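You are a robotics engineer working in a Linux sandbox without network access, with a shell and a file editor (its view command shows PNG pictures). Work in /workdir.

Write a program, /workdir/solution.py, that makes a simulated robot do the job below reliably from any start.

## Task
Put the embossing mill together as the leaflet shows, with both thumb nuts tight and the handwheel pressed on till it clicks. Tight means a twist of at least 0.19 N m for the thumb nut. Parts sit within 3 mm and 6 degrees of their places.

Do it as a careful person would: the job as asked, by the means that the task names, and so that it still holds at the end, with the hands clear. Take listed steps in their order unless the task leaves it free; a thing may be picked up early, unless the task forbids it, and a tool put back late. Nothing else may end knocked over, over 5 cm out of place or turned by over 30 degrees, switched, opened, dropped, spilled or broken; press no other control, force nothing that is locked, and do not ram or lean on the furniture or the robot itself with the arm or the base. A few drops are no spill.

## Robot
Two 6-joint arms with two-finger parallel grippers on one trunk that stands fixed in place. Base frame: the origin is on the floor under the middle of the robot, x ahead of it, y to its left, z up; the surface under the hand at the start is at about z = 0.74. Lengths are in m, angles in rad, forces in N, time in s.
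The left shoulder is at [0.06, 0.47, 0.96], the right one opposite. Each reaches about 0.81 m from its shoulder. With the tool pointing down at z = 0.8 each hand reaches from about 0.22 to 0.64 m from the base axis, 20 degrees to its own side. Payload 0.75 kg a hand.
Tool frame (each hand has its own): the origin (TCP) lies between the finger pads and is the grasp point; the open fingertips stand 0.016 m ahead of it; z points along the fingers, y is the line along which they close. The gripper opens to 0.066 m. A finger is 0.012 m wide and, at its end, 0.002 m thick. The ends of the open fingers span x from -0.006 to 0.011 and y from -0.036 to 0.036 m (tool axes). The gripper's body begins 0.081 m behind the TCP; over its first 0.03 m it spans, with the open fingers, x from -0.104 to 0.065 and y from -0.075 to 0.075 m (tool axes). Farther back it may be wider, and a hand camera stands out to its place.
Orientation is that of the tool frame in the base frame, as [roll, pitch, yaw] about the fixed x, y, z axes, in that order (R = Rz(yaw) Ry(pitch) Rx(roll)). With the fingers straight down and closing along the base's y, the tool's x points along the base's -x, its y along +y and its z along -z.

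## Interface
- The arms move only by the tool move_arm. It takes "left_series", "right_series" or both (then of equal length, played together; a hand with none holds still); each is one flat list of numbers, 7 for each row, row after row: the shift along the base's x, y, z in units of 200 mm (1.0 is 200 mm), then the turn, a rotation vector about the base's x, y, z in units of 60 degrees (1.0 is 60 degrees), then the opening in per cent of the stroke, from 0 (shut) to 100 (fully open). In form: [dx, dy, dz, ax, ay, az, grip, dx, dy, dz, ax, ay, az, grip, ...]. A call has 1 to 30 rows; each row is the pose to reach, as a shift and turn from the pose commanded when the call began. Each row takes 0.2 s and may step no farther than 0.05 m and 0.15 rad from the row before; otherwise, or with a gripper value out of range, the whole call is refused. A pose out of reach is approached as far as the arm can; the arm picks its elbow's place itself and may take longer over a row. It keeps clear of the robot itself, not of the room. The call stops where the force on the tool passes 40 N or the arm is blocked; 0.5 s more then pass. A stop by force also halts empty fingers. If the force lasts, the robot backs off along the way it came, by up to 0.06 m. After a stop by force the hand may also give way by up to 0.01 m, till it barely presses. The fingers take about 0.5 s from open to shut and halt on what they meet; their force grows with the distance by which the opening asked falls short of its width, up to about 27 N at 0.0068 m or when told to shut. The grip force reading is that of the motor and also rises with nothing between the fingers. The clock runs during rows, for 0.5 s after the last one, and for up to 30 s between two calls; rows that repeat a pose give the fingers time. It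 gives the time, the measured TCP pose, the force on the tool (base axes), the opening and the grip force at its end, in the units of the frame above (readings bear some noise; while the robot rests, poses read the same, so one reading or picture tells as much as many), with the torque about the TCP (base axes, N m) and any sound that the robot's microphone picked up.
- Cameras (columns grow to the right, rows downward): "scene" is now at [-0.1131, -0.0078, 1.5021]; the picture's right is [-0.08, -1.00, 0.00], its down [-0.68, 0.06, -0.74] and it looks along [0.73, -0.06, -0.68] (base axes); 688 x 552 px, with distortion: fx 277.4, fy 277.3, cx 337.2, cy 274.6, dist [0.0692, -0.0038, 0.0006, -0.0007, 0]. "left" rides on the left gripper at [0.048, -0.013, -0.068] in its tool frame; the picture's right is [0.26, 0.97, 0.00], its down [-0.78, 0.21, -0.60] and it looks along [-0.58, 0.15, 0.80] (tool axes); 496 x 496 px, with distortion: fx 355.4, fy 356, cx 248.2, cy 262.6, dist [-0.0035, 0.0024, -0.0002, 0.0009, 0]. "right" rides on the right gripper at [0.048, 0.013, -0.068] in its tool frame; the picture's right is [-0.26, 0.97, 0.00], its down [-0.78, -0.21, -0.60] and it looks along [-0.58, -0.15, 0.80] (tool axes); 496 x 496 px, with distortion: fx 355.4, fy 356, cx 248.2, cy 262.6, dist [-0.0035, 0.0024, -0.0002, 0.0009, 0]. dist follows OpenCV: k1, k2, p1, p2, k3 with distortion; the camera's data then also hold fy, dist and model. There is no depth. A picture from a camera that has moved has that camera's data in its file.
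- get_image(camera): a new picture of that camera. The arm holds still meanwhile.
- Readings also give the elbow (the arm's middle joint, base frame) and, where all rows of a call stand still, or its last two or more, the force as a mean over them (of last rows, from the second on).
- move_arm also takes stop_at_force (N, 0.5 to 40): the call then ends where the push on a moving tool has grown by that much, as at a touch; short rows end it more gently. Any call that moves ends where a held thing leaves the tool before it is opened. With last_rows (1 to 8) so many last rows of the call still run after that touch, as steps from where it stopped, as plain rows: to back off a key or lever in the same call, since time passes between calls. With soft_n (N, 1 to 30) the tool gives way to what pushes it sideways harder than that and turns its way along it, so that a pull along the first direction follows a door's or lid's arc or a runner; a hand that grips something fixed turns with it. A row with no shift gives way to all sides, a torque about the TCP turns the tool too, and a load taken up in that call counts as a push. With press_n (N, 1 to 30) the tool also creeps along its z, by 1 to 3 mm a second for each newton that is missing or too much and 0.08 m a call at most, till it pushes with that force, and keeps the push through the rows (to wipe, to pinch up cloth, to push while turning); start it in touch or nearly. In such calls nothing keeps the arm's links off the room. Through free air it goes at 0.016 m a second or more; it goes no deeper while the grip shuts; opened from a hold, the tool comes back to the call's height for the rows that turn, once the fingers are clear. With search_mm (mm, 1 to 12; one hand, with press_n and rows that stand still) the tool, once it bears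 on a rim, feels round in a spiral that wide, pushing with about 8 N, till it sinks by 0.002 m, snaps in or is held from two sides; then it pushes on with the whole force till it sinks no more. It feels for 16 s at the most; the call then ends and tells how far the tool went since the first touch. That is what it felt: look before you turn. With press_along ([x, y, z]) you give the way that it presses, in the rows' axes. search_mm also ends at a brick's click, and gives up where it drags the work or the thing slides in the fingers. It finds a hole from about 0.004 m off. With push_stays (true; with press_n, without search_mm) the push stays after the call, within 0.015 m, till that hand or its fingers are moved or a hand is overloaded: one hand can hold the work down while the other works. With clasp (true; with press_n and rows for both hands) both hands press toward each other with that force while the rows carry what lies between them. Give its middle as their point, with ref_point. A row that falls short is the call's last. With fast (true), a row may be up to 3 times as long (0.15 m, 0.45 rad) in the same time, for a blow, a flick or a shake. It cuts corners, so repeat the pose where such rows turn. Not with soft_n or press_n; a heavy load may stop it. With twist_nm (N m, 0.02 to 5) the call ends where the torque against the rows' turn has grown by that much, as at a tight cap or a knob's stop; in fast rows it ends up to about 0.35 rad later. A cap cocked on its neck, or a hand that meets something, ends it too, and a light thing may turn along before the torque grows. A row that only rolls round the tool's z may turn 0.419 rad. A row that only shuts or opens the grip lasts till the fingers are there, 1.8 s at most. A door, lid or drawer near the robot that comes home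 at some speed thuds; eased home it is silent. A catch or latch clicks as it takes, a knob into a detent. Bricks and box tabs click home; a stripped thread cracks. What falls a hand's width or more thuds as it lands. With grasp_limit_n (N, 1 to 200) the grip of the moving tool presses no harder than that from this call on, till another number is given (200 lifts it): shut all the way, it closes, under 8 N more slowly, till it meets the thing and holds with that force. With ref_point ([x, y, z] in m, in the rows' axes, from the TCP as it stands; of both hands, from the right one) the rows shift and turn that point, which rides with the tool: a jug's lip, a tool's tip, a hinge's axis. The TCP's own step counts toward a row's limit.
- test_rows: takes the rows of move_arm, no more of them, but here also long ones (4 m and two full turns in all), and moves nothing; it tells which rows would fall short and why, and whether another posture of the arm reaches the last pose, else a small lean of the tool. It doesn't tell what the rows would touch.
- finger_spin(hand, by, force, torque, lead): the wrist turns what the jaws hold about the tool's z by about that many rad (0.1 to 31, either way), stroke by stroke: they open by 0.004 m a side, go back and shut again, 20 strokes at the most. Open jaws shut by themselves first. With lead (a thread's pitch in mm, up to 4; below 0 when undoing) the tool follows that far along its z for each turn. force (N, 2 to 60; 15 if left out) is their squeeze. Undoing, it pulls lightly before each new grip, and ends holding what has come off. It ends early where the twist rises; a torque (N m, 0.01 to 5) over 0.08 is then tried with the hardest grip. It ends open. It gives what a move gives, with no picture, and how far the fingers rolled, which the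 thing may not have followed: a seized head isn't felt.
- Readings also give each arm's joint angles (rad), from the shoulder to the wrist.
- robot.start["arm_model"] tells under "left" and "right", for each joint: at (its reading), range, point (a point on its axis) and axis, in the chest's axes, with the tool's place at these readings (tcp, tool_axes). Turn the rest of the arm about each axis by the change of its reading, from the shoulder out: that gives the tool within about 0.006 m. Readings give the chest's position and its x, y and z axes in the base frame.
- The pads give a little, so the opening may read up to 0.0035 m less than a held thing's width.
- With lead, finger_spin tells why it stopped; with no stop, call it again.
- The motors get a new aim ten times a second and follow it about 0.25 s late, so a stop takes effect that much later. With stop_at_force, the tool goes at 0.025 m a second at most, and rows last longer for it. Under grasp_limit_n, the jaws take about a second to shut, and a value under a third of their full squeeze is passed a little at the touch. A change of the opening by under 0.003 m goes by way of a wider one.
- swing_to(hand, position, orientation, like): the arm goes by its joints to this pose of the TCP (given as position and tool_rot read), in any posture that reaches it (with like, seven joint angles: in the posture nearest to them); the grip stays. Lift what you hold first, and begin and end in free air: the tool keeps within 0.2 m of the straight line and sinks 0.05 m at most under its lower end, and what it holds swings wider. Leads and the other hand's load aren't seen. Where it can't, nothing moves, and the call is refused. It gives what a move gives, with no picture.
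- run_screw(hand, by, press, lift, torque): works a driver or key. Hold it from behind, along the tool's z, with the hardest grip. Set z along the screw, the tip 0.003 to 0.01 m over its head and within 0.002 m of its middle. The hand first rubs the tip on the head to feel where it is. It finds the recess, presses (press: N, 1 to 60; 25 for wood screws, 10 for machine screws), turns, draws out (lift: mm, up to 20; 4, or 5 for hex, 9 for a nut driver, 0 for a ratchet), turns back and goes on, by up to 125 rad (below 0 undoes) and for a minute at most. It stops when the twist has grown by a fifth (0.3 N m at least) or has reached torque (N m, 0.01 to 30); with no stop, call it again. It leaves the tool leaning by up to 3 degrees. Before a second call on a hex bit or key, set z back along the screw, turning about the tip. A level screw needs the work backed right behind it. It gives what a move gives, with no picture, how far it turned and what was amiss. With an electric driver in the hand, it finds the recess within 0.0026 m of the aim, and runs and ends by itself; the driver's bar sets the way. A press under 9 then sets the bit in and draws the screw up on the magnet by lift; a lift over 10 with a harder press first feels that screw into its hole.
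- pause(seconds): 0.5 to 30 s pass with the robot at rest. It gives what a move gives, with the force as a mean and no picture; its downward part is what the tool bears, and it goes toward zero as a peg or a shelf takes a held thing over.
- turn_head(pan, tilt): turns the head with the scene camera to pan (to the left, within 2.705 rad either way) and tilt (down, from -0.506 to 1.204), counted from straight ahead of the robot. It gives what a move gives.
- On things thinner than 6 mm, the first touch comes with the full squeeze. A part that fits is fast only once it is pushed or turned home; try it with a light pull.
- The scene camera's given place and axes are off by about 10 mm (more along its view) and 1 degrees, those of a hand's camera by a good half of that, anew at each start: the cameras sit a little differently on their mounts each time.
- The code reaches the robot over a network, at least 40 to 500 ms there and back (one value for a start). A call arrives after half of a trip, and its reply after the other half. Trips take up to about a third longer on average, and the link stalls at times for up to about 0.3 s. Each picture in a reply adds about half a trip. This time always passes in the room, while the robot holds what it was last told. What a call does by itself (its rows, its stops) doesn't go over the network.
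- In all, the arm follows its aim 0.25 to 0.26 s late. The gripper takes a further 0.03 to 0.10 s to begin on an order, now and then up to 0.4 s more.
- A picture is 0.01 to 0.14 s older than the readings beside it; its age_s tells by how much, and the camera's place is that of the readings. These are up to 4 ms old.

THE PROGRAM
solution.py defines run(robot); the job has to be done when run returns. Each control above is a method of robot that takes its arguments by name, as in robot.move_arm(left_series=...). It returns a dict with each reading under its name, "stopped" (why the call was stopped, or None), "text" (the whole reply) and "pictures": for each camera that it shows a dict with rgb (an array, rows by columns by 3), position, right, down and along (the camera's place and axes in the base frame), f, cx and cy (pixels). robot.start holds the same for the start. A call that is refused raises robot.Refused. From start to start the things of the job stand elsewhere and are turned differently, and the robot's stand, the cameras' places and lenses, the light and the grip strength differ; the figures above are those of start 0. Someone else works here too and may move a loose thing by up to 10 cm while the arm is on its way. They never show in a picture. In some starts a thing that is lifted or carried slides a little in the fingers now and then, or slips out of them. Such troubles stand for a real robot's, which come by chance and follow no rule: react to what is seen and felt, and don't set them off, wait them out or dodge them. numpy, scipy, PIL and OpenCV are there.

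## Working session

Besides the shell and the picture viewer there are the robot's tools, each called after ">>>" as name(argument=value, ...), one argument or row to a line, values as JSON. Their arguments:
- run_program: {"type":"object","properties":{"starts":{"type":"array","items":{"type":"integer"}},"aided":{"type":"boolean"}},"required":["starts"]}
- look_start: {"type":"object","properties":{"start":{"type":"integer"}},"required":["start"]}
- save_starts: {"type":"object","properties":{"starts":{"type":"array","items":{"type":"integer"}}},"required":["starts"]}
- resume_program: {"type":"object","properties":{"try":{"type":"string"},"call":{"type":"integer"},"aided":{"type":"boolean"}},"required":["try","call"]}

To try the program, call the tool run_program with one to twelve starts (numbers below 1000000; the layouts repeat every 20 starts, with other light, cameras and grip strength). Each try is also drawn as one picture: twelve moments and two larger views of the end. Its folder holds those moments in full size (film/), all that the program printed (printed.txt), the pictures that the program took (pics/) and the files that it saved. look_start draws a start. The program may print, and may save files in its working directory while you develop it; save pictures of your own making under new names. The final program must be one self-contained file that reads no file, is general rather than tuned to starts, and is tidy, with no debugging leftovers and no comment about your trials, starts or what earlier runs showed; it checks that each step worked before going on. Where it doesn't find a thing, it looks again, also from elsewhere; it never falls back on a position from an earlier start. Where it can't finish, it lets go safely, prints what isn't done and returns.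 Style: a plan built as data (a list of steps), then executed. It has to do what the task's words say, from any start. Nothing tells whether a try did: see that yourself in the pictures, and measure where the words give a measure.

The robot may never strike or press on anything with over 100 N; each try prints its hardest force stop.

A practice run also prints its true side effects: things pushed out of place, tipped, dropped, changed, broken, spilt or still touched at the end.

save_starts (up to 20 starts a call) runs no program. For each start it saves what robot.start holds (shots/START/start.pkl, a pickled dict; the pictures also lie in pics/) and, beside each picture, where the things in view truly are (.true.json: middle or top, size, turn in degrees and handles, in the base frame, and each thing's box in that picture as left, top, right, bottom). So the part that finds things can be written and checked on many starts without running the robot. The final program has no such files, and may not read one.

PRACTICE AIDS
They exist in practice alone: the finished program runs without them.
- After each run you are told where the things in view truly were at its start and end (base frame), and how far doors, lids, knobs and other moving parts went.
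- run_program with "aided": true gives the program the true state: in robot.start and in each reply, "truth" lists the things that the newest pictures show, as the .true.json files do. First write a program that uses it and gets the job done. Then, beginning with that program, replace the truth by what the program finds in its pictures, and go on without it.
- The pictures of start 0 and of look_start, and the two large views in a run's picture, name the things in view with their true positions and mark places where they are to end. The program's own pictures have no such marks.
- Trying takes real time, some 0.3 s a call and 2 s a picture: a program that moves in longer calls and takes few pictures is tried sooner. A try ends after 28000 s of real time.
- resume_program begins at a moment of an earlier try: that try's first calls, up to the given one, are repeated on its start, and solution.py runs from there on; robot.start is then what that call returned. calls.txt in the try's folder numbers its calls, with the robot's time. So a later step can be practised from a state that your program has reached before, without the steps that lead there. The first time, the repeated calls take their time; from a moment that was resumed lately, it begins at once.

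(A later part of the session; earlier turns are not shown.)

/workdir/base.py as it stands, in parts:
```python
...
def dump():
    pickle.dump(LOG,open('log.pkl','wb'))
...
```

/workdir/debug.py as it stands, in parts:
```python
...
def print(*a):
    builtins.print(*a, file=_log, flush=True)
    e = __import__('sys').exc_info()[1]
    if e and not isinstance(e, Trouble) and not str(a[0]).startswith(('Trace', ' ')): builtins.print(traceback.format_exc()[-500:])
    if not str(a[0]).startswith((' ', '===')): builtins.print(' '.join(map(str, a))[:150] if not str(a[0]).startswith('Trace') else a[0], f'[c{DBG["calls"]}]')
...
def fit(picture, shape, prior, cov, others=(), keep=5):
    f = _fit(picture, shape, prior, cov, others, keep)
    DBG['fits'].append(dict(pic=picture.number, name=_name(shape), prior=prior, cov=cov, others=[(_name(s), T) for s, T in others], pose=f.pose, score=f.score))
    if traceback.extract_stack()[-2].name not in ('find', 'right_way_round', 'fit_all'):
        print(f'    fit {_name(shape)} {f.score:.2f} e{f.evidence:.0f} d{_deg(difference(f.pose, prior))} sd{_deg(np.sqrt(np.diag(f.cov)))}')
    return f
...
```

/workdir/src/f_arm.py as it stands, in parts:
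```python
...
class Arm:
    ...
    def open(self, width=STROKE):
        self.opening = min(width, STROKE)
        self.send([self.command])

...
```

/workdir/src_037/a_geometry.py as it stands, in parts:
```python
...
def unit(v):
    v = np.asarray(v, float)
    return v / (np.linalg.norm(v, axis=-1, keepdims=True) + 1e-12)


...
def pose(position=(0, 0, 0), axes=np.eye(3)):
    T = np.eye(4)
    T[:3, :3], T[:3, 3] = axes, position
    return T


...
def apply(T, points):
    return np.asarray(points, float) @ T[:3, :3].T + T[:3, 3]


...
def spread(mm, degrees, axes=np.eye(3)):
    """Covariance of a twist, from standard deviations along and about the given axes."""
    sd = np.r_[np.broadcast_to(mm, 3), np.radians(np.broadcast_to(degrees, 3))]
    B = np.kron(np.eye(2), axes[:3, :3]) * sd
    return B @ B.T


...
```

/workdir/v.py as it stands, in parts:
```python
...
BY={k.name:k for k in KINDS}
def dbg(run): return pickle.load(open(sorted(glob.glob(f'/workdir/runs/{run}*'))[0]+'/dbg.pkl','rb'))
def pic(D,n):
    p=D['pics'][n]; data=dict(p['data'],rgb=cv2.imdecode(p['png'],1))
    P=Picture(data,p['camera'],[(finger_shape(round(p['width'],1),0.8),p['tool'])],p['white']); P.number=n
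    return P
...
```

View /workdir/pics/m.png

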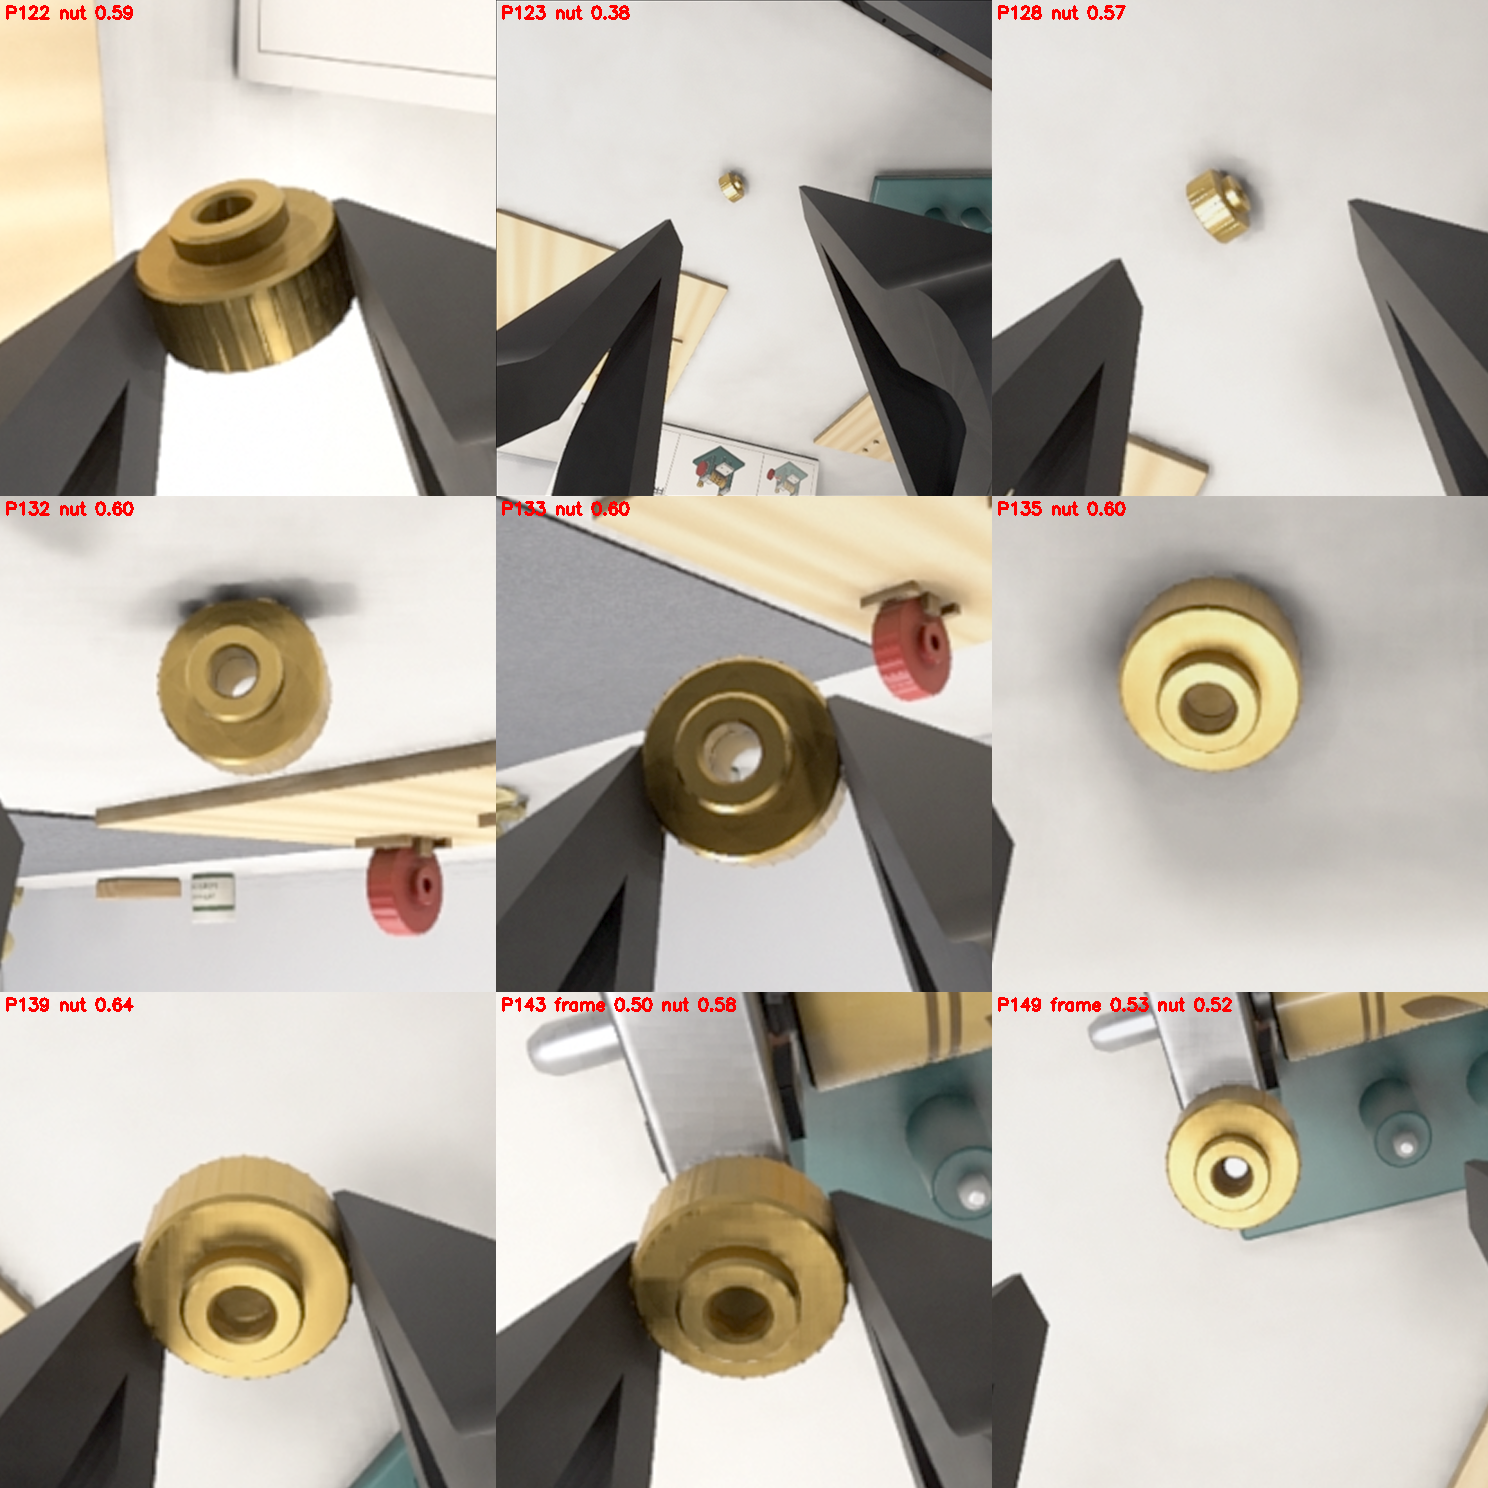

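```bash
cd /workdir; cat src/d_fitting.py src/e_finding.py
```

```text
# ---------------------------------------------------------------- fitting models to pictures

@dataclass
class Fit:
    pose: np.ndarray
    cov: np.ndarray
    score: float        # share of the expected edges that the picture shows
    evidence: float     # edges shown, less those missed; it tells poses apart that show different edges


class Picture:
    """One picture, with its camera's pose and the solids that ride in front of the camera."""

    BINS = 8

    def __init__(self, data, camera=None, fingers=(), white=None):
        self.rgb = np.asarray(data['rgb'])
        self.size = np.array(self.rgb.shape[1::-1])
        self.focal = np.array([data['f'], data.get('fy', data['f'])])
        self.centre = np.array([data['cx'], data['cy']])
        self.dist = np.array(data.get('dist', np.zeros(5)), float)
        self.camera = self.reported(data) if camera is None else camera
        self.fingers, self.white = list(fingers), white
        self.smooth = cv2.GaussianBlur(self.rgb.astype(np.float32), (0, 0), 0.9)
        mixed = self.smooth @ np.array([[0.4, 1.5, 0], [0.4, -1.5, 1.2], [0.2, 0, -1.2]], np.float32)
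        self.dx, self.dy = (cv2.Sobel(mixed, -1, a, 1 - a, scale=0.125) for a in (1, 0))
        self.level = 1.2 + 0.022 * cv2.GaussianBlur(mixed[..., 0], (0, 0), 3)
        self._maps = {}

    @staticmethod
    def reported(data):
        axes = np.array([data['right'], data['down'], data['along']]).T
        return pose(np.array(data['position']) * 1000, Rotation.from_matrix(axes).as_matrix())

    @property
    def eye(self):
        return self.camera[:3, 3]

    def project(self, points):
        c = apply(inv(self.camera), points)
        x, y = np.moveaxis(np.clip(c[..., :2] / np.maximum(c[..., 2:], 1e-3), -3, 3), -1, 0)
        k1, k2, p1, p2, k3 = self.dist
        r = x * x + y * y
        radial = 1 + np.minimum(r, 4) * (k1 + np.minimum(r, 4) * (k2 + r * k3))
        return self.centre + self.focal * np.stack([x * radial + 2 * p1 * x * y + p2 * (r + 2 * x * x),
                                                    y * radial + 2 * p2 * x * y + p1 * (r + 2 * y * y)], -1)

    def rays(self, pixels):
        flat = ((np.array(pixels, float).reshape(-1, 1, 2) - self.centre) / self.focal)
        flat = cv2.undistortPoints(flat, np.eye(3), self.dist)[:, 0]
        return unit(np.c_[flat, np.ones(len(flat))] @ self.camera[:3, :3].T)

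    def on_plane(self, pixels, z):
        rays = self.rays(pixels)
        return self.eye + rays * (z - self.eye[2]) / np.minimum(rays[:, 2:], -1e-3)

    def inside(self, pixels, margin=3):
        return ((pixels > margin) & (pixels < self.size - 1 - margin)).all(-1)

    @staticmethod
    def sample(image, pixels):
        pixels = np.asarray(pixels, np.float32)
        return cv2.remap(image, pixels[..., 0], pixels[..., 1], cv2.INTER_LINEAR, borderMode=cv2.BORDER_REPLICATE)

    def edge_maps(self, blur):
        """For each edge direction, how near each pixel is to such an edge."""
        if blur not in self._maps:
            xx, xy, yy = ((a * b).sum(-1) for a, b in ((self.dx, self.dx), (self.dx, self.dy), (self.dy, self.dy)))
            disc = cv2.getStructuringElement(cv2.MORPH_ELLIPSE, (2 * (blur // 2) + 1,) * 2)
            maps = []
            for phase in np.arange(self.BINS) * np.pi / self.BINS:
                c, s = np.cos(phase), np.sin(phase)
                across = c * c * xx + 2 * c * s * xy + s * s * yy
                strength = np.maximum(across - 3 * (xx + yy - across), 0).astype(np.float32)
                near = cv2.GaussianBlur(cv2.dilate(strength / (strength + self.level ** 2), disc), (0, 0), blur / 2)
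                near -= 0.5 * cv2.blur(near, (4 * blur + 5,) * 2)
                near[[0, -1], :] = near[:, [0, -1]] = 0.15
                maps.append(near)
            self._maps[blur] = np.array(maps)
        return self._maps[blur]


class Edges:
    """The edge points of a shape that a picture should show."""

    def __init__(self, picture, shape, T, others=(), limit=700):
        self.picture = picture
        points, tangents, marks = shape.outline(apply(inv(T), picture.eye))
        world = apply(T, points)
        pixels = picture.project(world)
        along = picture.project(world + 0.1 * tangents @ T[:3, :3].T) - pixels
        distance = np.linalg.norm(world - picture.eye, axis=1)
        density = np.linalg.norm(along, axis=1) * 10 * distance / picture.focal[0]
        keep = np.nonzero(picture.inside(pixels) & (density > 0.25) & (distance > 20))[0]
        keep = keep[np.linspace(0, len(keep) - 1, min(len(keep), 3 * limit)).astype(int)]
        self.points, self.tangents, self.weight = points[:0], tangents[:0], np.zeros(0)
        if len(keep) == 0:
            return
        bodies = [(shape, T)] + list(others) + picture.fingers
        keep = keep[cast(bodies, picture.eye, picture.rays(pixels[keep]))[0] > distance[keep] - 1.0]
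        if len(keep) == 0:
            return
        normals = unit(along[keep] @ [[0, 1], [-1, 0]])
        (d0, s0, n0), (d1, s1, n1) = (cast(bodies, picture.eye, picture.rays(pixels[keep] + k * normals))
                                      for k in (-1.6, 1.6))
        step = np.abs(np.minimum(d0, 1e4) - np.minimum(d1, 1e4))
        weight = np.select([marks[keep] | (s0 != s1), (n0 * n1).sum(1) < 0.8, step > 6], [1.0, 0.6, 0.3], 0.0)
        weight *= (np.minimum(d0, d1) > distance[keep] - 15) & (s0 != GUARD) & (s1 != GUARD)
        self.index = keep[weight > 0]
        self.points, self.tangents = points[self.index], tangents[self.index]
        self.weight = (weight * np.minimum(density[keep], 1))[weight > 0]
        self.sides = np.c_[s0, s1][weight > 0]

    def linearise(self, T):
        """Pixels, normals in the picture, and how the pixels move with a twist of T."""
        project, arm = self.picture.project, self.points @ T[:3, :3].T
        world = arm + T[:3, 3]
        pixels = project(world)
        rate = np.stack([project(world + 0.05 * e) - pixels for e in np.eye(3)], -1) * 20
        normals = unit(np.einsum('nij,nj->ni', rate, self.tangents @ T[:3, :3].T) @ [[0, 1], [-1, 0]])
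        return pixels, normals, np.concatenate([rate, np.cross(arm[:, None], rate)], -1)

    def match(self, pixels, normals, reach):
        """The offset of the likeliest edge along each normal, and how clear that edge is."""
        picture = self.picture
        offsets = np.arange(-np.ceil(2 * reach + 1), np.ceil(2 * reach + 1) + 0.1, 0.5)
        line = pixels[:, None] + offsets[:, None] * normals[:, None]
        tangents = (normals @ [[0, -1], [1, 0]])[:, None]
        dx, dy = (sum(picture.sample(d, line + k * tangents) for k in (-1.5, 0, 1.5)) / 3
                  for d in (picture.dx, picture.dy))
        nx, ny = normals[:, 0, None, None], normals[:, 1, None, None]
        across, along = ((dx * nx + dy * ny) ** 2).sum(-1), ((dy * nx - dx * ny) ** 2).sum(-1)
        strength = np.maximum(across - 2 * along, 0)
        clear = strength / (strength + picture.sample(picture.level, pixels[:, None]) ** 2)
        peak = np.zeros_like(clear)
        peak[:, 1:-1] = (across[:, 1:-1] >= across[:, :-2]) & (across[:, 1:-1] > across[:, 2:])
        best = (peak * clear * strength ** 0.15 * np.exp(-0.5 * (offsets / reach) ** 2)).argmax(1)
        best, rows = np.clip(best, 1, len(offsets) - 2), np.arange(len(best))
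        a, b, c = (np.sqrt(across[rows, best + k]) for k in (-1, 0, 1))
        between = np.clip(0.5 * (a - c) / np.minimum(a - 2 * b + c, -1e-6), -1, 1)
        return offsets[best] + 0.5 * between, (clear * peak)[rows, best]

    def refine(self, T, prior, information, reaches):
        """Robust least squares of the pose against the picture's edges and the prior."""
        for reach in reaches:
            pixels, normals, rate = self.linearise(T)
            offset, clear = self.match(pixels, normals, reach)
            J = np.einsum('ni,nik->nk', normals, rate)
            step = np.zeros(6)
            for _ in range(3):
                agree = 1 / (1 + ((offset - J @ step) / (0.6 * reach)) ** 2) ** 2
                w = self.weight * clear * agree * 0.35
                H = information + J.T @ (J * w[:, None])
                step = np.linalg.solve(H, J.T @ (w * offset) + information @ difference(prior, T))
            T = nudged(T, step)
        shown = clear * np.exp(-0.5 * ((offset - J @ step) / 0.9) ** 2)
        return Fit(T, np.linalg.inv(H), float(shown @ self.weight / (self.weight.sum() + 8)),
                   float((shown - 0.3) @ self.weight))

    def search(self, T, cov, keep=5):
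        """Likely poses within the prior's spread, by a random search over blurred edge maps."""
        rng = np.random.default_rng(0)
        pixels, normals, rate = self.linearise(T)
        root = np.linalg.cholesky(cov)
        some = rng.choice(len(pixels), min(len(pixels), 220), replace=False, p=self.weight / self.weight.sum())
        pixels, normals, weight = pixels[some], normals[some], self.weight[some] / self.weight[some].sum()
        rate = (rate[some] @ root).reshape(-1, 6)
        bins = np.round(np.arctan2(normals[:, 1], normals[:, 0]) * Picture.BINS / np.pi).astype(int) % Picture.BINS
        metric = rate.T @ rate / len(some)

        def rate_all(guesses, blur):
            at = (guesses @ rate.T).astype(np.float32).reshape(len(guesses), -1, 2) + (pixels + 0.5).astype(np.float32)
            at = np.clip(at.astype(np.int32), 0, self.picture.size - 1)
            return self.picture.edge_maps(blur)[bins, at[..., 1], at[..., 0]] @ weight - 0.004 * (guesses ** 2).sum(1)

        def best_apart(guesses, scores, count, gap):
            chosen = []
            while len(chosen) < count and np.isfinite(scores.max()):
                chosen.append(guesses[scores.argmax()])
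                away = guesses - chosen[-1]
                scores = np.where(((away @ metric) * away).sum(1) < gap ** 2, -np.inf, scores)
            return np.array(chosen)

        guesses = rng.normal(size=(int(np.clip(12 * np.trace(metric), 300, 6000)), 6)) * 1.2
        guesses = best_apart(guesses, rate_all(guesses, 8), 4 * keep, 7)
        for blur, stride, count in ((8, 4.0, 3 * keep), (4, 2.5, 3 * keep), (4, 1.6, 2 * keep), (2, 1.2, keep)):
            steps = rng.normal(size=(len(guesses), 90, 6)) @ np.linalg.cholesky(
                np.linalg.inv(metric / stride ** 2 + 2 * np.eye(6))).T
            guesses = np.r_[guesses, (guesses[:, None] + steps).reshape(-1, 6)]
            guesses = best_apart(guesses, rate_all(guesses, blur), count, blur + 1)
        return [nudged(T, root @ g) for g in guesses]


def fit(picture, shape, prior, cov, others=(), keep=5):
    """The pose of a shape in a picture, given a prior pose and its covariance."""
    edges = Edges(picture, shape, prior, others)
    if len(edges.points) < 15:
        return Fit(prior, cov, 0.0, -np.inf)
    information = np.linalg.inv(cov)

    def merit(found):
        off = difference(found.pose, prior)
        return found.score - 0.003 * off @ information @ off

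    fits = []
    for start in [prior] + edges.search(prior, cov, keep):
        fits.append(edges.refine(start, prior, information, (3, 2, 1.5, 1.2)))
    results = []
    for found in sorted(fits, key=merit)[-2:]:
        for reaches in ((2.5, 1.8, 1.3), (1.3, 1.0, 1.0)):
            edges = Edges(picture, shape, found.pose, others)
            found = (edges.refine(found.pose, prior, information, reaches) if len(edges.points) >= 15
                     else Fit(prior, cov, 0.0, -np.inf))
        results.append(found)
    return max(results, key=merit)


# ---------------------------------------------------------------- finding things by colour

def silhouette(picture, solids, T):
    mask = np.zeros(picture.size[::-1], np.uint8)
    for corners in solids:
        pixels = picture.project(apply(T, corners))
        cv2.fillConvexPoly(mask, cv2.convexHull(np.round(pixels).astype(np.int32)), 1)
    return mask


def materials(picture):
    """The likely stuff at each pixel, and its brightness against the table's."""
    level = np.log((picture.smooth + 6) / (picture.white + 6))
    warm, yellow, light = level[..., 0] - level[..., 1], level[..., 1] - level[..., 2], level[..., 1]
    around = cv2.morphologyEx(light.astype(np.float32), cv2.MORPH_CLOSE, np.ones((61, 61)))
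    dark = (light < -0.8) | (light < np.minimum(around - 0.4, -0.4))
    stuff = np.select([(warm < -0.09) & (np.abs(yellow) < 0.15) & (light < -0.2),
                       (warm > 0.42) & (yellow < 0.55 * warm),
                       (warm > 0.29) & (yellow > 0.38) & (warm > 0.48 * yellow),
                       (yellow > 0.44) & (warm > 0.1),
                       (np.abs(warm) < 0.15) & (np.abs(yellow) < 0.2) & dark,
                       (np.abs(warm) < 0.1) & (np.abs(yellow) < 0.14)],
                      [GREEN, RED, BRONZE, BRASS, BLACK, WHITE], 0)
    for shape, T in picture.fingers:
        stuff[cv2.dilate(silhouette(picture, shape.corners, T), np.ones((5, 5))) > 0] = GUARD
    return stuff, light


def on_bench(point):
    return 190 < point[0] < 790 and abs(point[1]) < 560


def blob_guesses(picture, kind, stuff, others):
    """For each patch of the kind's colour that no other thing explains, the lying poses that cover it best."""
    colours = (BRONZE, BRASS) if kind.stuff in (BRONZE, BRASS) else (kind.stuff,)
    free = (stuff != GUARD).astype(np.uint8)
    for shape, T in others:
        alike = [corners for corners, colour in zip(shape.corners, shape.stuff) if colour in colours]
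        free[cv2.dilate(silhouette(picture, alike, T), np.ones((5, 5))) > 0] = 0
    glare = np.ones((9, 9) if BRASS in colours else (3, 3))
    mask = cv2.morphologyEx(np.isin(stuff, colours) & free, cv2.MORPH_CLOSE, glare)
    count, labels, stats, centres = cv2.connectedComponentsWithStats(
        cv2.morphologyEx(mask, cv2.MORPH_OPEN, np.ones((3, 3))))

    def laid(way, pixel):
        height = apply(way, kind.middle)[2] - kind.foot(way)
        rise = -0.25 * height if kind.stuff == GREEN else 7
        return shift(*picture.on_plane(pixel, TABLE + height + rise)[0]) @ way @ shift(*-kind.middle)

    for label in range(1, count):
        blob, centre, area = (labels == label).astype(np.uint8), centres[label], stats[label, cv2.CC_STAT_AREA]
        T = laid(SAME, centre)
        if (area < 40 or not on_bench(T[:3, 3]) or (stuff[blob > 0] == kind.stuff).mean() < 0.25
                or not 0.3 < area / (silhouette(picture, kind.body, T).sum() + 1) < 2.2):
            continue
        rated, guesses = [], []
        for way in kind.lying:
            drawn = cv2.moments(silhouette(picture, kind.body, laid(way, centre)) & free, True)
            if drawn['m00']:
                T = laid(way, 2 * centre - np.array([drawn['m10'], drawn['m01']]) / drawn['m00'])
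                drawn = silhouette(picture, kind.body, T) & free
                overlap = cv2.countNonZero(drawn & blob) / cv2.countNonZero(drawn | blob)
                rated.append((overlap + 0.03 * (way[2, 2] > 0.99), T))
        for overlap, T in sorted(rated, key=lambda r: -r[0]):
            alike = [U for U in guesses if np.abs((T - U)[2, :3]).max() < 0.01]
            if overlap > 0.45 and len(alike) < 2 and all(kind.apart(T, U) > 20 for U in alike):
                guesses.append(T)
        yield guesses


def hole_guesses(picture, kind, stuff, light):
    """Poses of a plate, from pairs of dark spots in a grey surface that lie as far apart as its holes."""
    size = 2 * int(5.5 * picture.focal[0] / (picture.eye[2] - TABLE)) + 1
    spots = cv2.morphologyEx(light.astype(np.float32), cv2.MORPH_BLACKHAT,
                             cv2.getStructuringElement(cv2.MORPH_ELLIPSE, (size, size)))
    _, _, stats, centres = cv2.connectedComponentsWithStats((spots > 0.33).astype(np.uint8))
    pale = (stuff == WHITE) | (picture.smooth.max(-1) > 248)
    grey = cv2.blur(pale.astype(np.float32), (size, size))
    holes = [picture.on_plane(c, TABLE + 18)[0] for c, (_, _, w, h, area) in zip(centres, stats)
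             if max(w, h) < 1.3 * size and area > 0.03 * size ** 2 and grey[int(c[1]), int(c[0])] > 0.4]
    for a, b in combinations([hole for hole in holes if on_bench(hole)], 2):
        between = picture.project(a + np.linspace(0.25, 0.75, 7)[:, None] * (b - a)).astype(int)
        if (abs(np.linalg.norm(b - a) / np.linalg.norm(kind.holes) - 1) < 0.12
                and pale[between[:, 1], between[:, 0]].mean() > 0.6):
            yaw = np.degrees(np.arctan2(*(b - a)[1::-1]) - np.arctan2(*kind.holes[1::-1]))
            yield [shift(*(a + b) / 2 - 8 * EZ) @ turn(EZ, yaw)]


def right_way_round(picture, kind, found, others):
    """The fit, or that of the flipped part if the picture speaks for it; it takes more to believe it upside down."""
    if kind.flip is None:
        return found
    rival = fit(picture, kind.shape, found.pose @ kind.flip, spread(1, 1), others, keep=2)
    margin = 0.045 * (found.pose[2, 2] - rival.pose[2, 2]) - 0.06
    return rival if rival.evidence > 1.08 * found.evidence + 1 and rival.score > found.score + margin else found


def find(picture, kind, tilt=0.8, others=()):
    """All things of a kind that lie in view; tilt is how well the camera's own tilt is known."""
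    stuff, light = materials(picture)
    groups = (blob_guesses(picture, kind, stuff, others) if kind.holes is None
              else hole_guesses(picture, kind, stuff, light))
    found = []
    for guesses in groups:
        fits = []
        for T in guesses:
            middle = apply(T, kind.middle)
            slide = np.r_[(middle - picture.eye) / (middle[2] - picture.eye[2]), 0, 0, 0]
            mm, degrees = (10, 9) if kind.stuff == GREEN else (3, 6)
            cov = spread((mm + tilt, mm + tilt, 3), (tilt, tilt, degrees)) + np.outer(slide, slide) * (6 + 2 * tilt) ** 2
            fits.append(fit(picture, kind.shape, T, carried(cov, middle, T[:3, 3]), others))
        best = max(fits, key=lambda f: f.evidence * (1.15 if f.pose[2, 2] > 0.9 else 1), default=None)
        if best and best.score > 0.4 and abs(kind.foot(best.pose) - TABLE - 7) < 22 + 5 * tilt:
            found.append(right_way_round(picture, kind, best, others))
    return sorted(found, key=lambda f: -f.score)


def fit_all(pictures, kind, guesses, others):
    """The pose of a part that several pictures bear out best; its score is their mean."""
    fits = [Fit(T, carried(spread(5, (7, 7, 9)), apply(T, kind.middle), T[:3, 3]), 0, 0) for T in guesses]
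    for turns, picture in enumerate(2 * pictures):
        renewed = []
        for old in fits:
            new = fit(picture, kind.shape, old.pose, old.cov + spread(2, 1), others, keep=3)
            fresh = turns != len(pictures)
            renewed.append(Fit(new.pose, new.cov, fresh * old.score + new.score / len(pictures),
                               fresh * old.evidence + max(new.evidence, 0)))
        fits = []
        for new in sorted(renewed, key=lambda f: -f.evidence):
            if len(fits) < max(4, len(renewed) // 2) and all(kind.apart(new.pose, f.pose) > 8 for f in fits):
                fits.append(new)
    return fits[0]
```

```bash
cd /workdir; python3 v.py 040_start33 122:110 128:140 129:140 130:140 132:110 133:110 135:110 139:110 149:130;  awk '/=== step 10/,/=== step 11/' runs/040_start33/log.txt | grep -vE '^      mv|^    fit|offsets|^      push|^      roll' | cut -c1-170 | head -60
```

```text
=== step 10 thumb nut far from the handwheel: call 542, t 819.9, 714 s real, 106 s cpu
 pick thumb nut at [ 676.31 -288.94  753.11] by right cost 5.7 grip [ 0.    5.41 22.65] leans [35, 35]
  P94 right call 545 tool [ 639.97 -279.21  819.05] w 65.8
  P95 right call 547 tool [ 654.96 -280.27  788.44] w 65.8
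   shut 22.2 29.2
   reply move_arm [] stopped in row 7 (right hand): the held thing left the tool; the commanded pose is now the measured one
thumb nut far from the handwheel: the right arm: stopped in row 7 (right hand): the held thing left the tool; the commanded pose is now the measured one
  P96 right call 562 tool [ 247.28  -74.64 1030.72] w 66.2
  P97 right call 564 tool [ 553.64 -290.62  955.62] w 66.2
  P98 right call 567 tool [ 665.92 -265.89  902.58] w 66.2
  P99 right call 571 tool [ 674.95 -332.3   898.89] w 66.2
  P100 right call 575 tool [ 666.15 -268.33  907.35] w 66.2
   fit_all 0.53
   examine thumb nut True at [ 689.15 -290.3   756.91] up [-1.   -0.    0.02]
   loose 13 calls [('thumb nut', 676, -227, 753, 0), ('thumb nut', 689, -290, 757, -86)]
 pick thumb nut at [ 676.19 -226.52  752.89] by right cost 6.2 grip [ 0.    5.41 22.65] leans [35, 35]
  P101 right call 579 tool [ 652.95 -256.75  824.08] w 66.2
  P102 right call 581 tool [ 659.95 -241.29  787.3 ] w 66.2
   shut 23.599999999999998 29.2
  P103 right call 591 tool [ 668.4  -230.12  901.65] w 23.6
 pick thumb nut at [452.06  57.8  747.56] by left cost 1.2 grip [ 0.  -3.4 21. ] leans [1, 0]
  P104 left call 604 tool [452.77  59.48 823.9 ] w 65.9
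  P105 left call 606 tool [452.54  63.57 787.03] w 65.9
   shut 24.1 29.1
  P106 left call 617 tool [449.82  63.98 898.31] w 24.1
  P107 left call 620 tool [322.06  45.46 897.91] w 24.1
   => along 31.64 (31.7) aside 2.16 off [-1.83  1.09 31.64 -0.4   0.15  0.09]
  P108 left call 627 tool [322.25  44.05 885.12] w 24.1
   => along 18.98 (19.0) aside 1.14 off [-0.41  1.05 18.98  0.1  -0.17  0.11]
  P109 left call 631 tool [321.24  43.01 885.31] w 24.0
   => along 19.13 (19.2) aside 0.65 off [ 0.45 -0.47 19.13  0.1  -0.36 -0.12]
   feel_in (13, 7) True in 7 steps, F [ 0.2 -0.7  1.7]
  P110 left call 641 tool [321.11  43.13 872.46] w 24.0
   => along 6.17 (6.2) aside 0.39 off [-0.37 -0.15  6.17 -0.2   0.25 -0.02]
   shut 24.2 12.8
  P111 left call 647 tool [320.06  46.94 859.98] w 41.9
   inspect 6.5 (6.7) score 0.60 frame [325.75 -15.08] -64.3
   shut 22.599999999999998 10.8
  P112 left call 655 tool [321.02  48.32 863.94] w 41.7
   inspect 5.8 (6.0) score 0.56 frame [326.17 -14.76] -64.2
   shut 22.599999999999998 11.2
  P113 left call 663 tool [320.28  46.31 861.48] w 42.0
   inspect 4.7 (4.9) score 0.54 frame [326.36 -14.93] -64.3
   shut 22.9 10.8
  P114 left call 672 tool [319.79  48.81 861.85] w 41.9
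   inspect 4.1 (4.3) score 0.58 frame [326.32 -14.66] -64.2
   shut 22.9 11.0
  P115 left call 684 tool [320.46  47.77 859.79] w 41.7
   inspect 3.0 (3.1) score 0.56 frame [326.18 -14.91] -64.2
   shut 22.700000000000003 10.5
  P116 left call 692 tool [321.58  48.08 859.37] w 41.8
   inspect 2.2 (2.3) score 0.56 frame [326.06 -14.56] -64.3
   shut 22.700000000000003 11.0
  P117 left call 701 tool [318.26  47.97 861.87] w 41.8
   inspect 1.3 (1.4) score 0.61 frame [326.21 -14.86] -64.1
   shut 22.5 29.0
  P118 left call 715 tool [321.58  41.86 868.61] w 42.4
   inspect 0.4 (0.5) score 0.67 frame [324.76 -13.69] -64.2
   shut 23.7 28.8
  P119 left call 740 tool [318.23  40.29 894.71] w 65.9
```

View /workdir/pics/m.png

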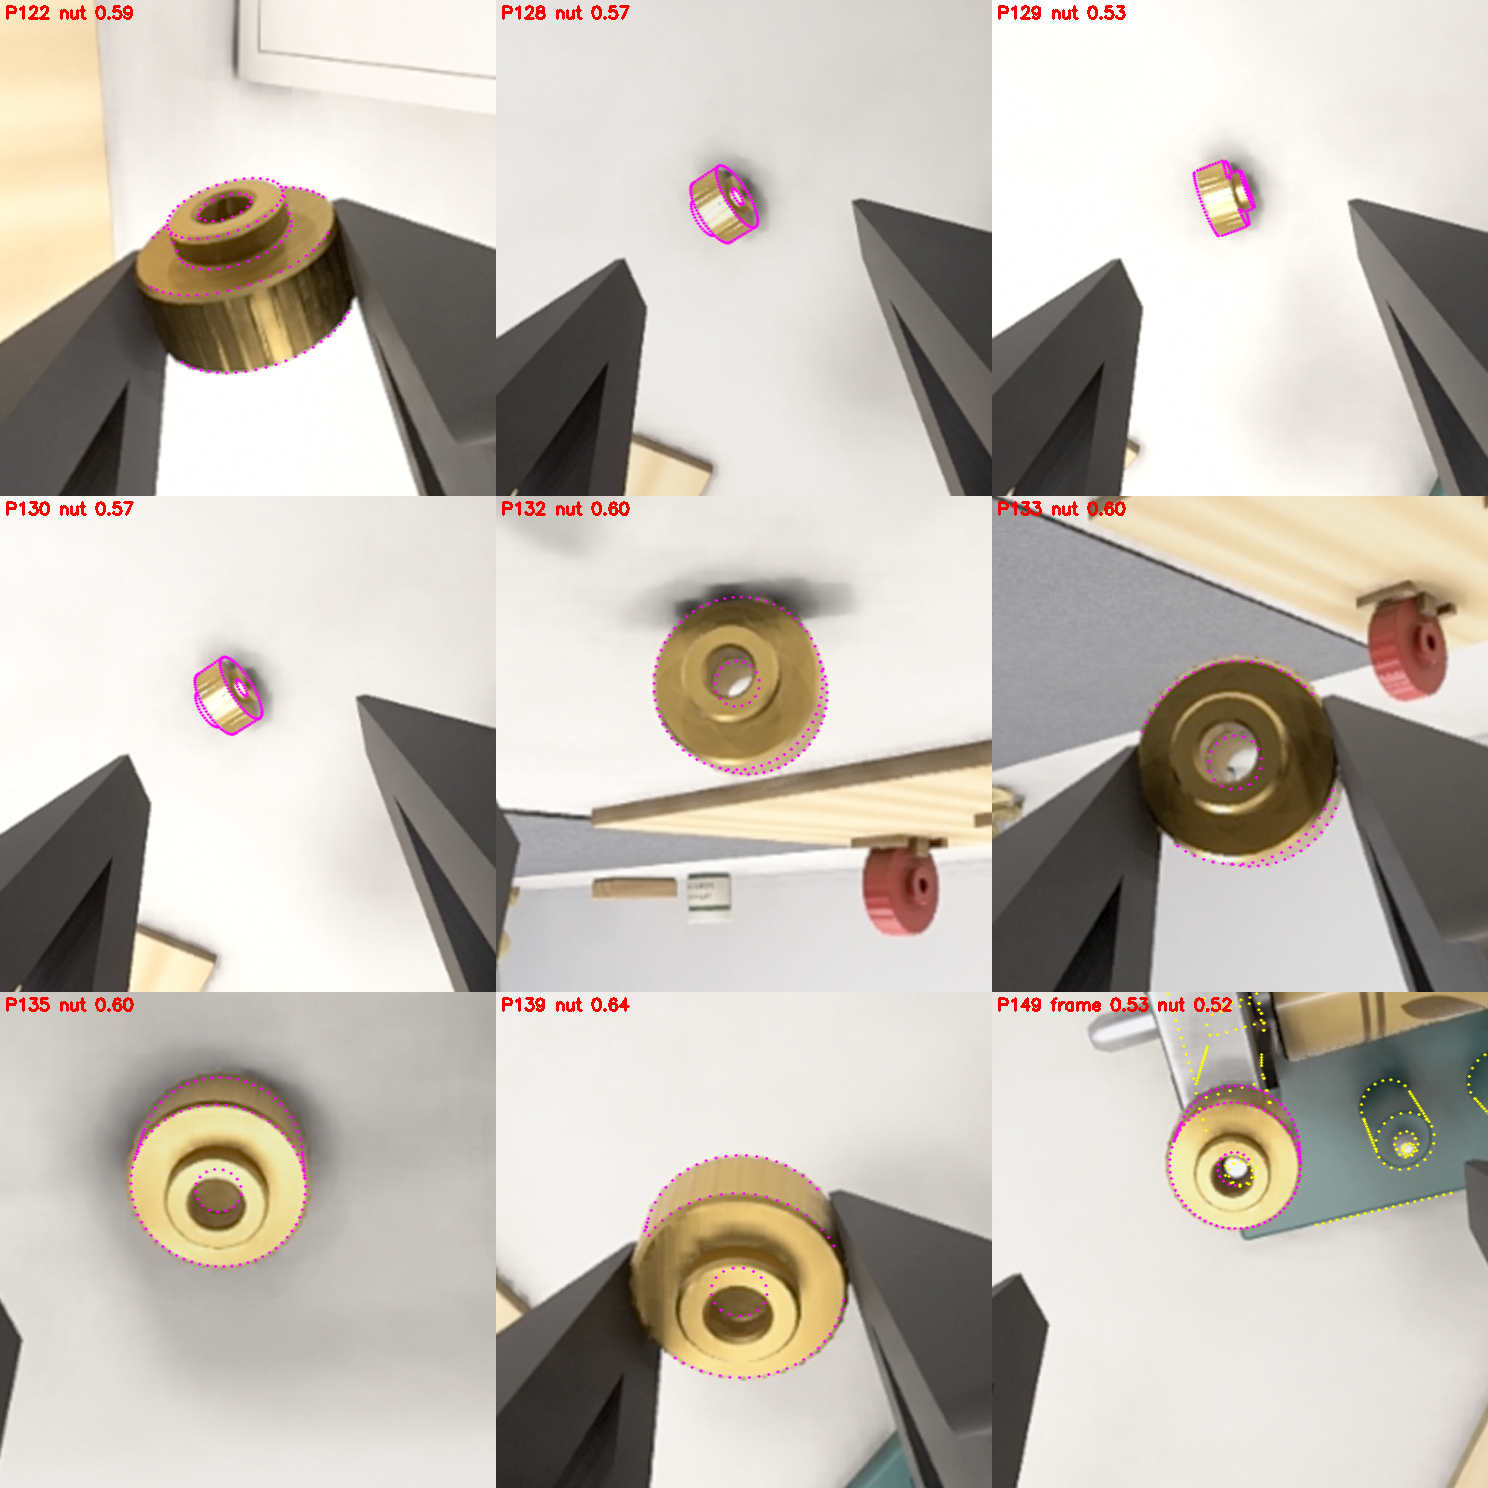

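```bash
cd /workdir; cat dev.py; cat > t30.py <<'E'
from v import *
out=[]
for r in sys.argv[2:]:
  for d in sorted(glob.glob(f'runs/{r}*')):
    run=d.split('/')[-1]
    try: D=pickle.load(open(d+'/dbg.pkl','rb'))
    except Exception: continue
    best={}
    for f in D['fits']:
        if f['name'] in ('thumb nut','handwheel','brass roller') and f['score']>0.42:
            k=(f['pic'],f['name'])
            if k not in best or f['score']>best[k]['score']: best[k]=f
    for (n,name),f in best.items():
        kind=BY[name]; cam=D['pics'][n]['camera']; dist=np.linalg.norm(apply(f['pose'],kind.middle)-cam[:3,3])
        if dist>175: continue
        P=pic(D,n); others=[(BY[k].shape,T) for k,T in f['others'] if k in BY]
        a=fit(P,kind.shape,f['pose'],spread(1,1),others,keep=2); b=fit(P,kind.shape,a.pose@kind.flip,spread(1,1),others,keep=2)
        facing=unit(cam[:3,3]-f['pose'][:3,3])@(f['pose'][:3,:3]@kind.axis)
        out.append((run,n,name,dist,facing,D['pics'][n]['width'],a.score,b.score,a.evidence,b.evidence))
    pickle.dump(out,open(sys.argv[1],'wb'))
E
(timeout 560 python3 t30.py fa.pkl 040_start33 040_start2 040_start30 040_start31 038 > o1.txt 2>&1 & timeout 560 python3 t30.py fb.pkl 037 > o2.txt 2>&1; wait); cat o1.txt o2.txt; python3 - <<'E'
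import pickle
o=pickle.load(open('/workdir/fa.pkl','rb'))+pickle.load(open('/workdir/fb.pkl','rb'))
print(len(o))
for name in ('thumb nut','handwheel','brass roller'):
    x=sorted([r for r in o if r[2]==name],key=lambda r:r[8]-r[9]); print(name,len(x))
    for r in x[:45 if name=='thumb nut' else 22]: print(r[0],r[1],'d%.0f f%.2f w%.0f  s %.2f %.2f  e %.1f %.1f  diff %.1f'%(*r[3:],r[9]-r[8]))
E
```

```text
import pickle,json,glob,sys,time
def load_src(*names):
    for f in sorted(glob.glob('/workdir/src/*.py')):
        if not names or f.split('/')[-1][0] in names: exec(compile(open(f).read(),f,'exec'),globals())
load_src()
np.set_printoptions(precision=2,suppress=True,linewidth=170)
def logs(run): return pickle.load(open(glob.glob(f'/workdir/runs/{run}*')[0]+'/log.pkl','rb'))
def mont(ims,cols=3,size=None,out='/workdir/pics/m.png'):
    if size: ims=[cv2.resize(i,(size,size),interpolation=cv2.INTER_CUBIC if size>i.shape[0] else cv2.INTER_AREA) for i in ims]
    ims=list(ims)
    while len(ims)%cols: ims.append(ims[0]*0)
    cv2.imwrite(out,np.vstack([np.hstack(ims[i:i+cols]) for i in range(0,len(ims),cols)]))
def zoom(rgb,c=None,half=248,size=600,gamma=0.7,pts=(),text=''):
    c=np.array([247.5,247.5] if c is None else c); k=size/(2*half)
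    M=np.array([[k,0,size/2-k*c[0]],[0,k,size/2-k*c[1]]])
    im=cv2.warpAffine(np.ascontiguousarray(rgb[:,:,::-1]),M,(size,size),flags=cv2.INTER_CUBIC)
    im=(255*(im/255.)**gamma).astype(np.uint8)
    for P,col in pts:
        for p in np.array(P).reshape(-1,2):
            q=M[:,:2]@p+M[:,2]
            if np.isfinite(q).all() and abs(q).max()<5000: cv2.circle(im,(int(q[0]*16),int(q[1]*16)),14,col,-1,cv2.LINE_AA,4)
    if text: cv2.putText(im,text,(5,18),0,0.55,(0,0,255),2)
    return im
847
thumb nut 574
040_start33 149 d136 f0.95 w66  s 0.64 0.68  e 40.4 51.5  diff 11.1
040_start33 151 d102 f0.88 w42  s 0.54 0.56  e 29.0 36.6  diff 7.6
040_start33 153 d133 f0.94 w66  s 0.68 0.69  e 46.2 53.5  diff 7.3
040_start33 155 d132 f0.95 w66  s 0.68 0.69  e 46.1 52.9  diff 6.8
040_start33 161 d133 f0.94 w66  s 0.67 0.68  e 45.0 51.2  diff 6.2
040_start33 157 d132 f0.95 w66  s 0.66 0.66  e 43.6 49.2  diff 5.6
040_start33 143 d98 f0.86 w24  s 0.58 0.59  e 24.8 30.3  diff 5.5
040_start33 131 d157 f0.95 w65  s 0.58 0.59  e 35.1 40.3  diff 5.2
040_start33 159 d134 f0.95 w66  s 0.66 0.66  e 43.1 48.1  diff 5.1
040_start33 137 d153 f0.95 w66  s 0.63 0.63  e 41.0 45.4  diff 4.4
040_start33 134 d161 f0.95 w66  s 0.61 0.60  e 37.7 41.8  diff 4.1
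040_start33 150 d95 f0.86 w42  s 0.54 0.52  e 28.6 31.4  diff 2.8
040_start33 147 d97 f0.88 w42  s 0.53 0.52  e 28.1 30.5  diff 2.4
040_start33 146 d96 f0.88 w42  s 0.54 0.52  e 28.1 30.4  diff 2.4
040_start33 133 d103 f0.98 w23  s 0.61 0.60  e 26.2 28.4  diff 2.2
040_start33 141 d98 f0.90 w24  s 0.61 0.56  e 27.8 28.3  diff 0.5
040_start33 139 d99 f0.90 w24  s 0.64 0.58  e 30.0 30.4  diff 0.4
040_start33 145 d95 f0.86 w43  s 0.58 0.54  e 33.5 33.8  diff 0.3
038_start12 177 d89 f1.00 w23  s 0.75 0.75  e 32.7 32.9  diff 0.2
040_start33 140 d98 f0.90 w24  s 0.62 0.56  e 28.5 28.5  diff -0.1
040_start33 142 d98 f0.90 w24  s 0.62 0.56  e 28.3 28.1  diff -0.2
040_start33 135 d121 f0.92 w66  s 0.61 0.57  e 38.2 37.9  diff -0.3
040_start33 138 d120 f0.92 w66  s 0.63 0.58  e 39.7 38.5  diff -1.2
040_start33 132 d123 f0.98 w65  s 0.60 0.55  e 34.7 32.1  diff -2.6
040_start33 144 d92 f0.82 w42  s 0.59 0.52  e 34.5 31.6  diff -2.9
037_start22 94 d115 f0.93 w66  s 0.51 0.45  e 26.5 22.3  diff -4.2
037_start28 106 d87 f0.99 w24  s 0.74 0.65  e 34.8 29.2  diff -5.7
038_start9 154 d99 f0.99 w22  s 0.78 0.70  e 36.6 30.7  diff -5.9
038_start3 136 d89 f0.99 w22  s 0.76 0.66  e 34.2 28.0  diff -6.2
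037_start34 107 d80 f0.87 w42  s 0.56 0.47  e 30.8 24.2  diff -6.7
037_start28 104 d145 f0.99 w66  s 0.80 0.74  e 57.9 50.4  diff -7.5
038_start12 176 d112 f0.99 w66  s 0.75 0.67  e 50.3 42.5  diff -7.8
040_start33 115 d84 f0.89 w42  s 0.58 0.48  e 34.0 26.0  diff -8.1
038_start26 164 d92 f0.99 w23  s 0.78 0.66  e 37.6 29.2  diff -8.4
040_start29 112 d104 f0.98 w23  s 0.74 0.61  e 36.8 28.3  diff -8.5
037_start28 105 d106 f0.99 w66  s 0.88 0.80  e 59.7 51.2  diff -8.5
037_start25 118 d83 f0.89 w42  s 0.57 0.47  e 32.9 24.4  diff -8.6
038_start12 185 d109 f0.92 w66  s 0.61 0.50  e 37.2 28.3  diff -8.9
037_start28 119 d82 f0.86 w42  s 0.57 0.46  e 32.3 23.3  diff -9.0
038_start9 157 d81 f0.98 w23  s 0.70 0.55  e 34.7 25.4  diff -9.2
038_start9 159 d105 f0.95 w66  s 0.70 0.58  e 47.8 38.2  diff -9.6
037_start34 103 d81 f0.87 w42  s 0.58 0.47  e 33.0 23.4  diff -9.6
037_start28 120 d79 f0.87 w42  s 0.58 0.47  e 33.1 23.5  diff -9.6
038_start26 151 d86 f0.88 w42  s 0.60 0.48  e 35.3 25.7  diff -9.6
040_start29 97 d101 f0.89 w24  s 0.72 0.55  e 37.2 27.5  diff -9.7
handwheel 129
037_start26 142 d145 f0.55 w66  s 0.58 0.58  e 42.2 52.0  diff 9.9
037_start26 144 d88 f0.75 w51  s 0.63 0.59  e 36.0 42.6  diff 6.7
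037_start26 157 d87 f0.75 w51  s 0.67 0.60  e 37.3 42.9  diff 5.6
037_start26 145 d87 f0.75 w51  s 0.67 0.60  e 38.2 43.5  diff 5.3
037_start26 162 d87 f0.75 w51  s 0.69 0.61  e 39.5 44.6  diff 5.1
037_start26 143 d108 f0.66 w66  s 0.58 0.54  e 40.8 45.9  diff 5.1
037_start26 153 d87 f0.75 w51  s 0.68 0.61  e 38.8 43.9  diff 5.1
037_start26 155 d87 f0.75 w51  s 0.68 0.61  e 38.9 43.8  diff 4.9
037_start26 168 d87 f0.75 w50  s 0.69 0.61  e 39.3 44.2  diff 4.8
037_start26 166 d87 f0.75 w50  s 0.69 0.61  e 39.6 44.3  diff 4.7
037_start26 159 d87 f0.75 w51  s 0.68 0.61  e 39.5 44.1  diff 4.6
037_start26 147 d87 f0.75 w51  s 0.68 0.60  e 38.5 43.1  diff 4.6
037_start26 149 d87 f0.75 w51  s 0.69 0.60  e 39.0 43.6  diff 4.5
037_start26 164 d87 f0.75 w51  s 0.68 0.61  e 39.5 44.0  diff 4.5
037_start26 165 d87 f0.75 w50  s 0.69 0.61  e 39.4 43.8  diff 4.4
037_start26 150 d87 f0.75 w51  s 0.69 0.61  e 39.3 43.5  diff 4.2
037_start26 167 d87 f0.75 w50  s 0.69 0.61  e 39.8 43.9  diff 4.2
037_start26 146 d87 f0.75 w51  s 0.69 0.60  e 39.1 43.2  diff 4.1
037_start26 158 d87 f0.75 w51  s 0.70 0.61  e 40.1 44.1  diff 4.0
037_start26 151 d87 f0.75 w51  s 0.69 0.60  e 39.4 43.4  diff 4.0
037_start26 161 d87 f0.75 w51  s 0.69 0.60  e 39.8 43.7  diff 3.9
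037_start26 152 d87 f0.75 w51  s 0.69 0.60  e 39.4 43.3  diff 3.9
brass roller 144
040_start30 50 d87 f-0.49 w31  s 0.80 0.82  e 77.9 76.6  diff -1.3
037_start28 64 d109 f0.32 w66  s 0.71 0.63  e 66.8 60.5  diff -6.3
037_start28 63 d143 f0.23 w66  s 0.71 0.63  e 69.5 62.4  diff -7.0
040_start31 58 d100 f-0.52 w32  s 0.64 0.64  e 73.4 65.9  diff -7.5
040_start33 58 d90 f-0.44 w31  s 0.67 0.66  e 56.4 48.5  diff -8.0
040_start33 59 d90 f-0.44 w31  s 0.72 0.72  e 63.7 55.6  diff -8.1
037_start28 61 d125 f-0.33 w66  s 0.73 0.71  e 89.0 80.6  diff -8.4
037_start34 56 d81 f-0.51 w31  s 0.80 0.80  e 78.4 69.7  diff -8.7
037_start26 55 d91 f-0.46 w31  s 0.77 0.76  e 73.8 64.8  diff -9.0
037_start26 58 d134 f-0.31 w66  s 0.70 0.66  e 78.9 69.8  diff -9.0
037_start34 58 d81 f-0.50 w31  s 0.80 0.78  e 77.3 67.9  diff -9.4
037_start22 49 d93 f-0.55 w31  s 0.69 0.68  e 80.8 71.3  diff -9.5
037_start28 73 d131 f0.27 w66  s 0.79 0.68  e 81.6 72.0  diff -9.6
037_start26 54 d91 f-0.46 w31  s 0.77 0.76  e 73.1 63.3  diff -9.7
038_start12 70 d80 f-0.54 w31  s 0.77 0.76  e 75.6 65.8  diff -9.8
037_start34 59 d81 f-0.50 w31  s 0.80 0.78  e 77.4 67.2  diff -10.1
037_start28 65 d87 f0.42 w31  s 0.71 0.57  e 51.2 40.7  diff -10.5
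037_start34 57 d81 f-0.50 w31  s 0.78 0.76  e 74.8 64.3  diff -10.6
038_start12 71 d80 f-0.55 w31  s 0.69 0.66  e 63.7 53.0  diff -10.7
037_start23 54 d97 f-0.51 w31  s 0.77 0.75  e 96.1 85.3  diff -10.8
037_start28 70 d86 f0.39 w31  s 0.81 0.66  e 64.3 53.4  diff -10.9
037_start28 72 d86 f0.38 w31  s 0.80 0.65  e 62.5 51.5  diff -11.0
```

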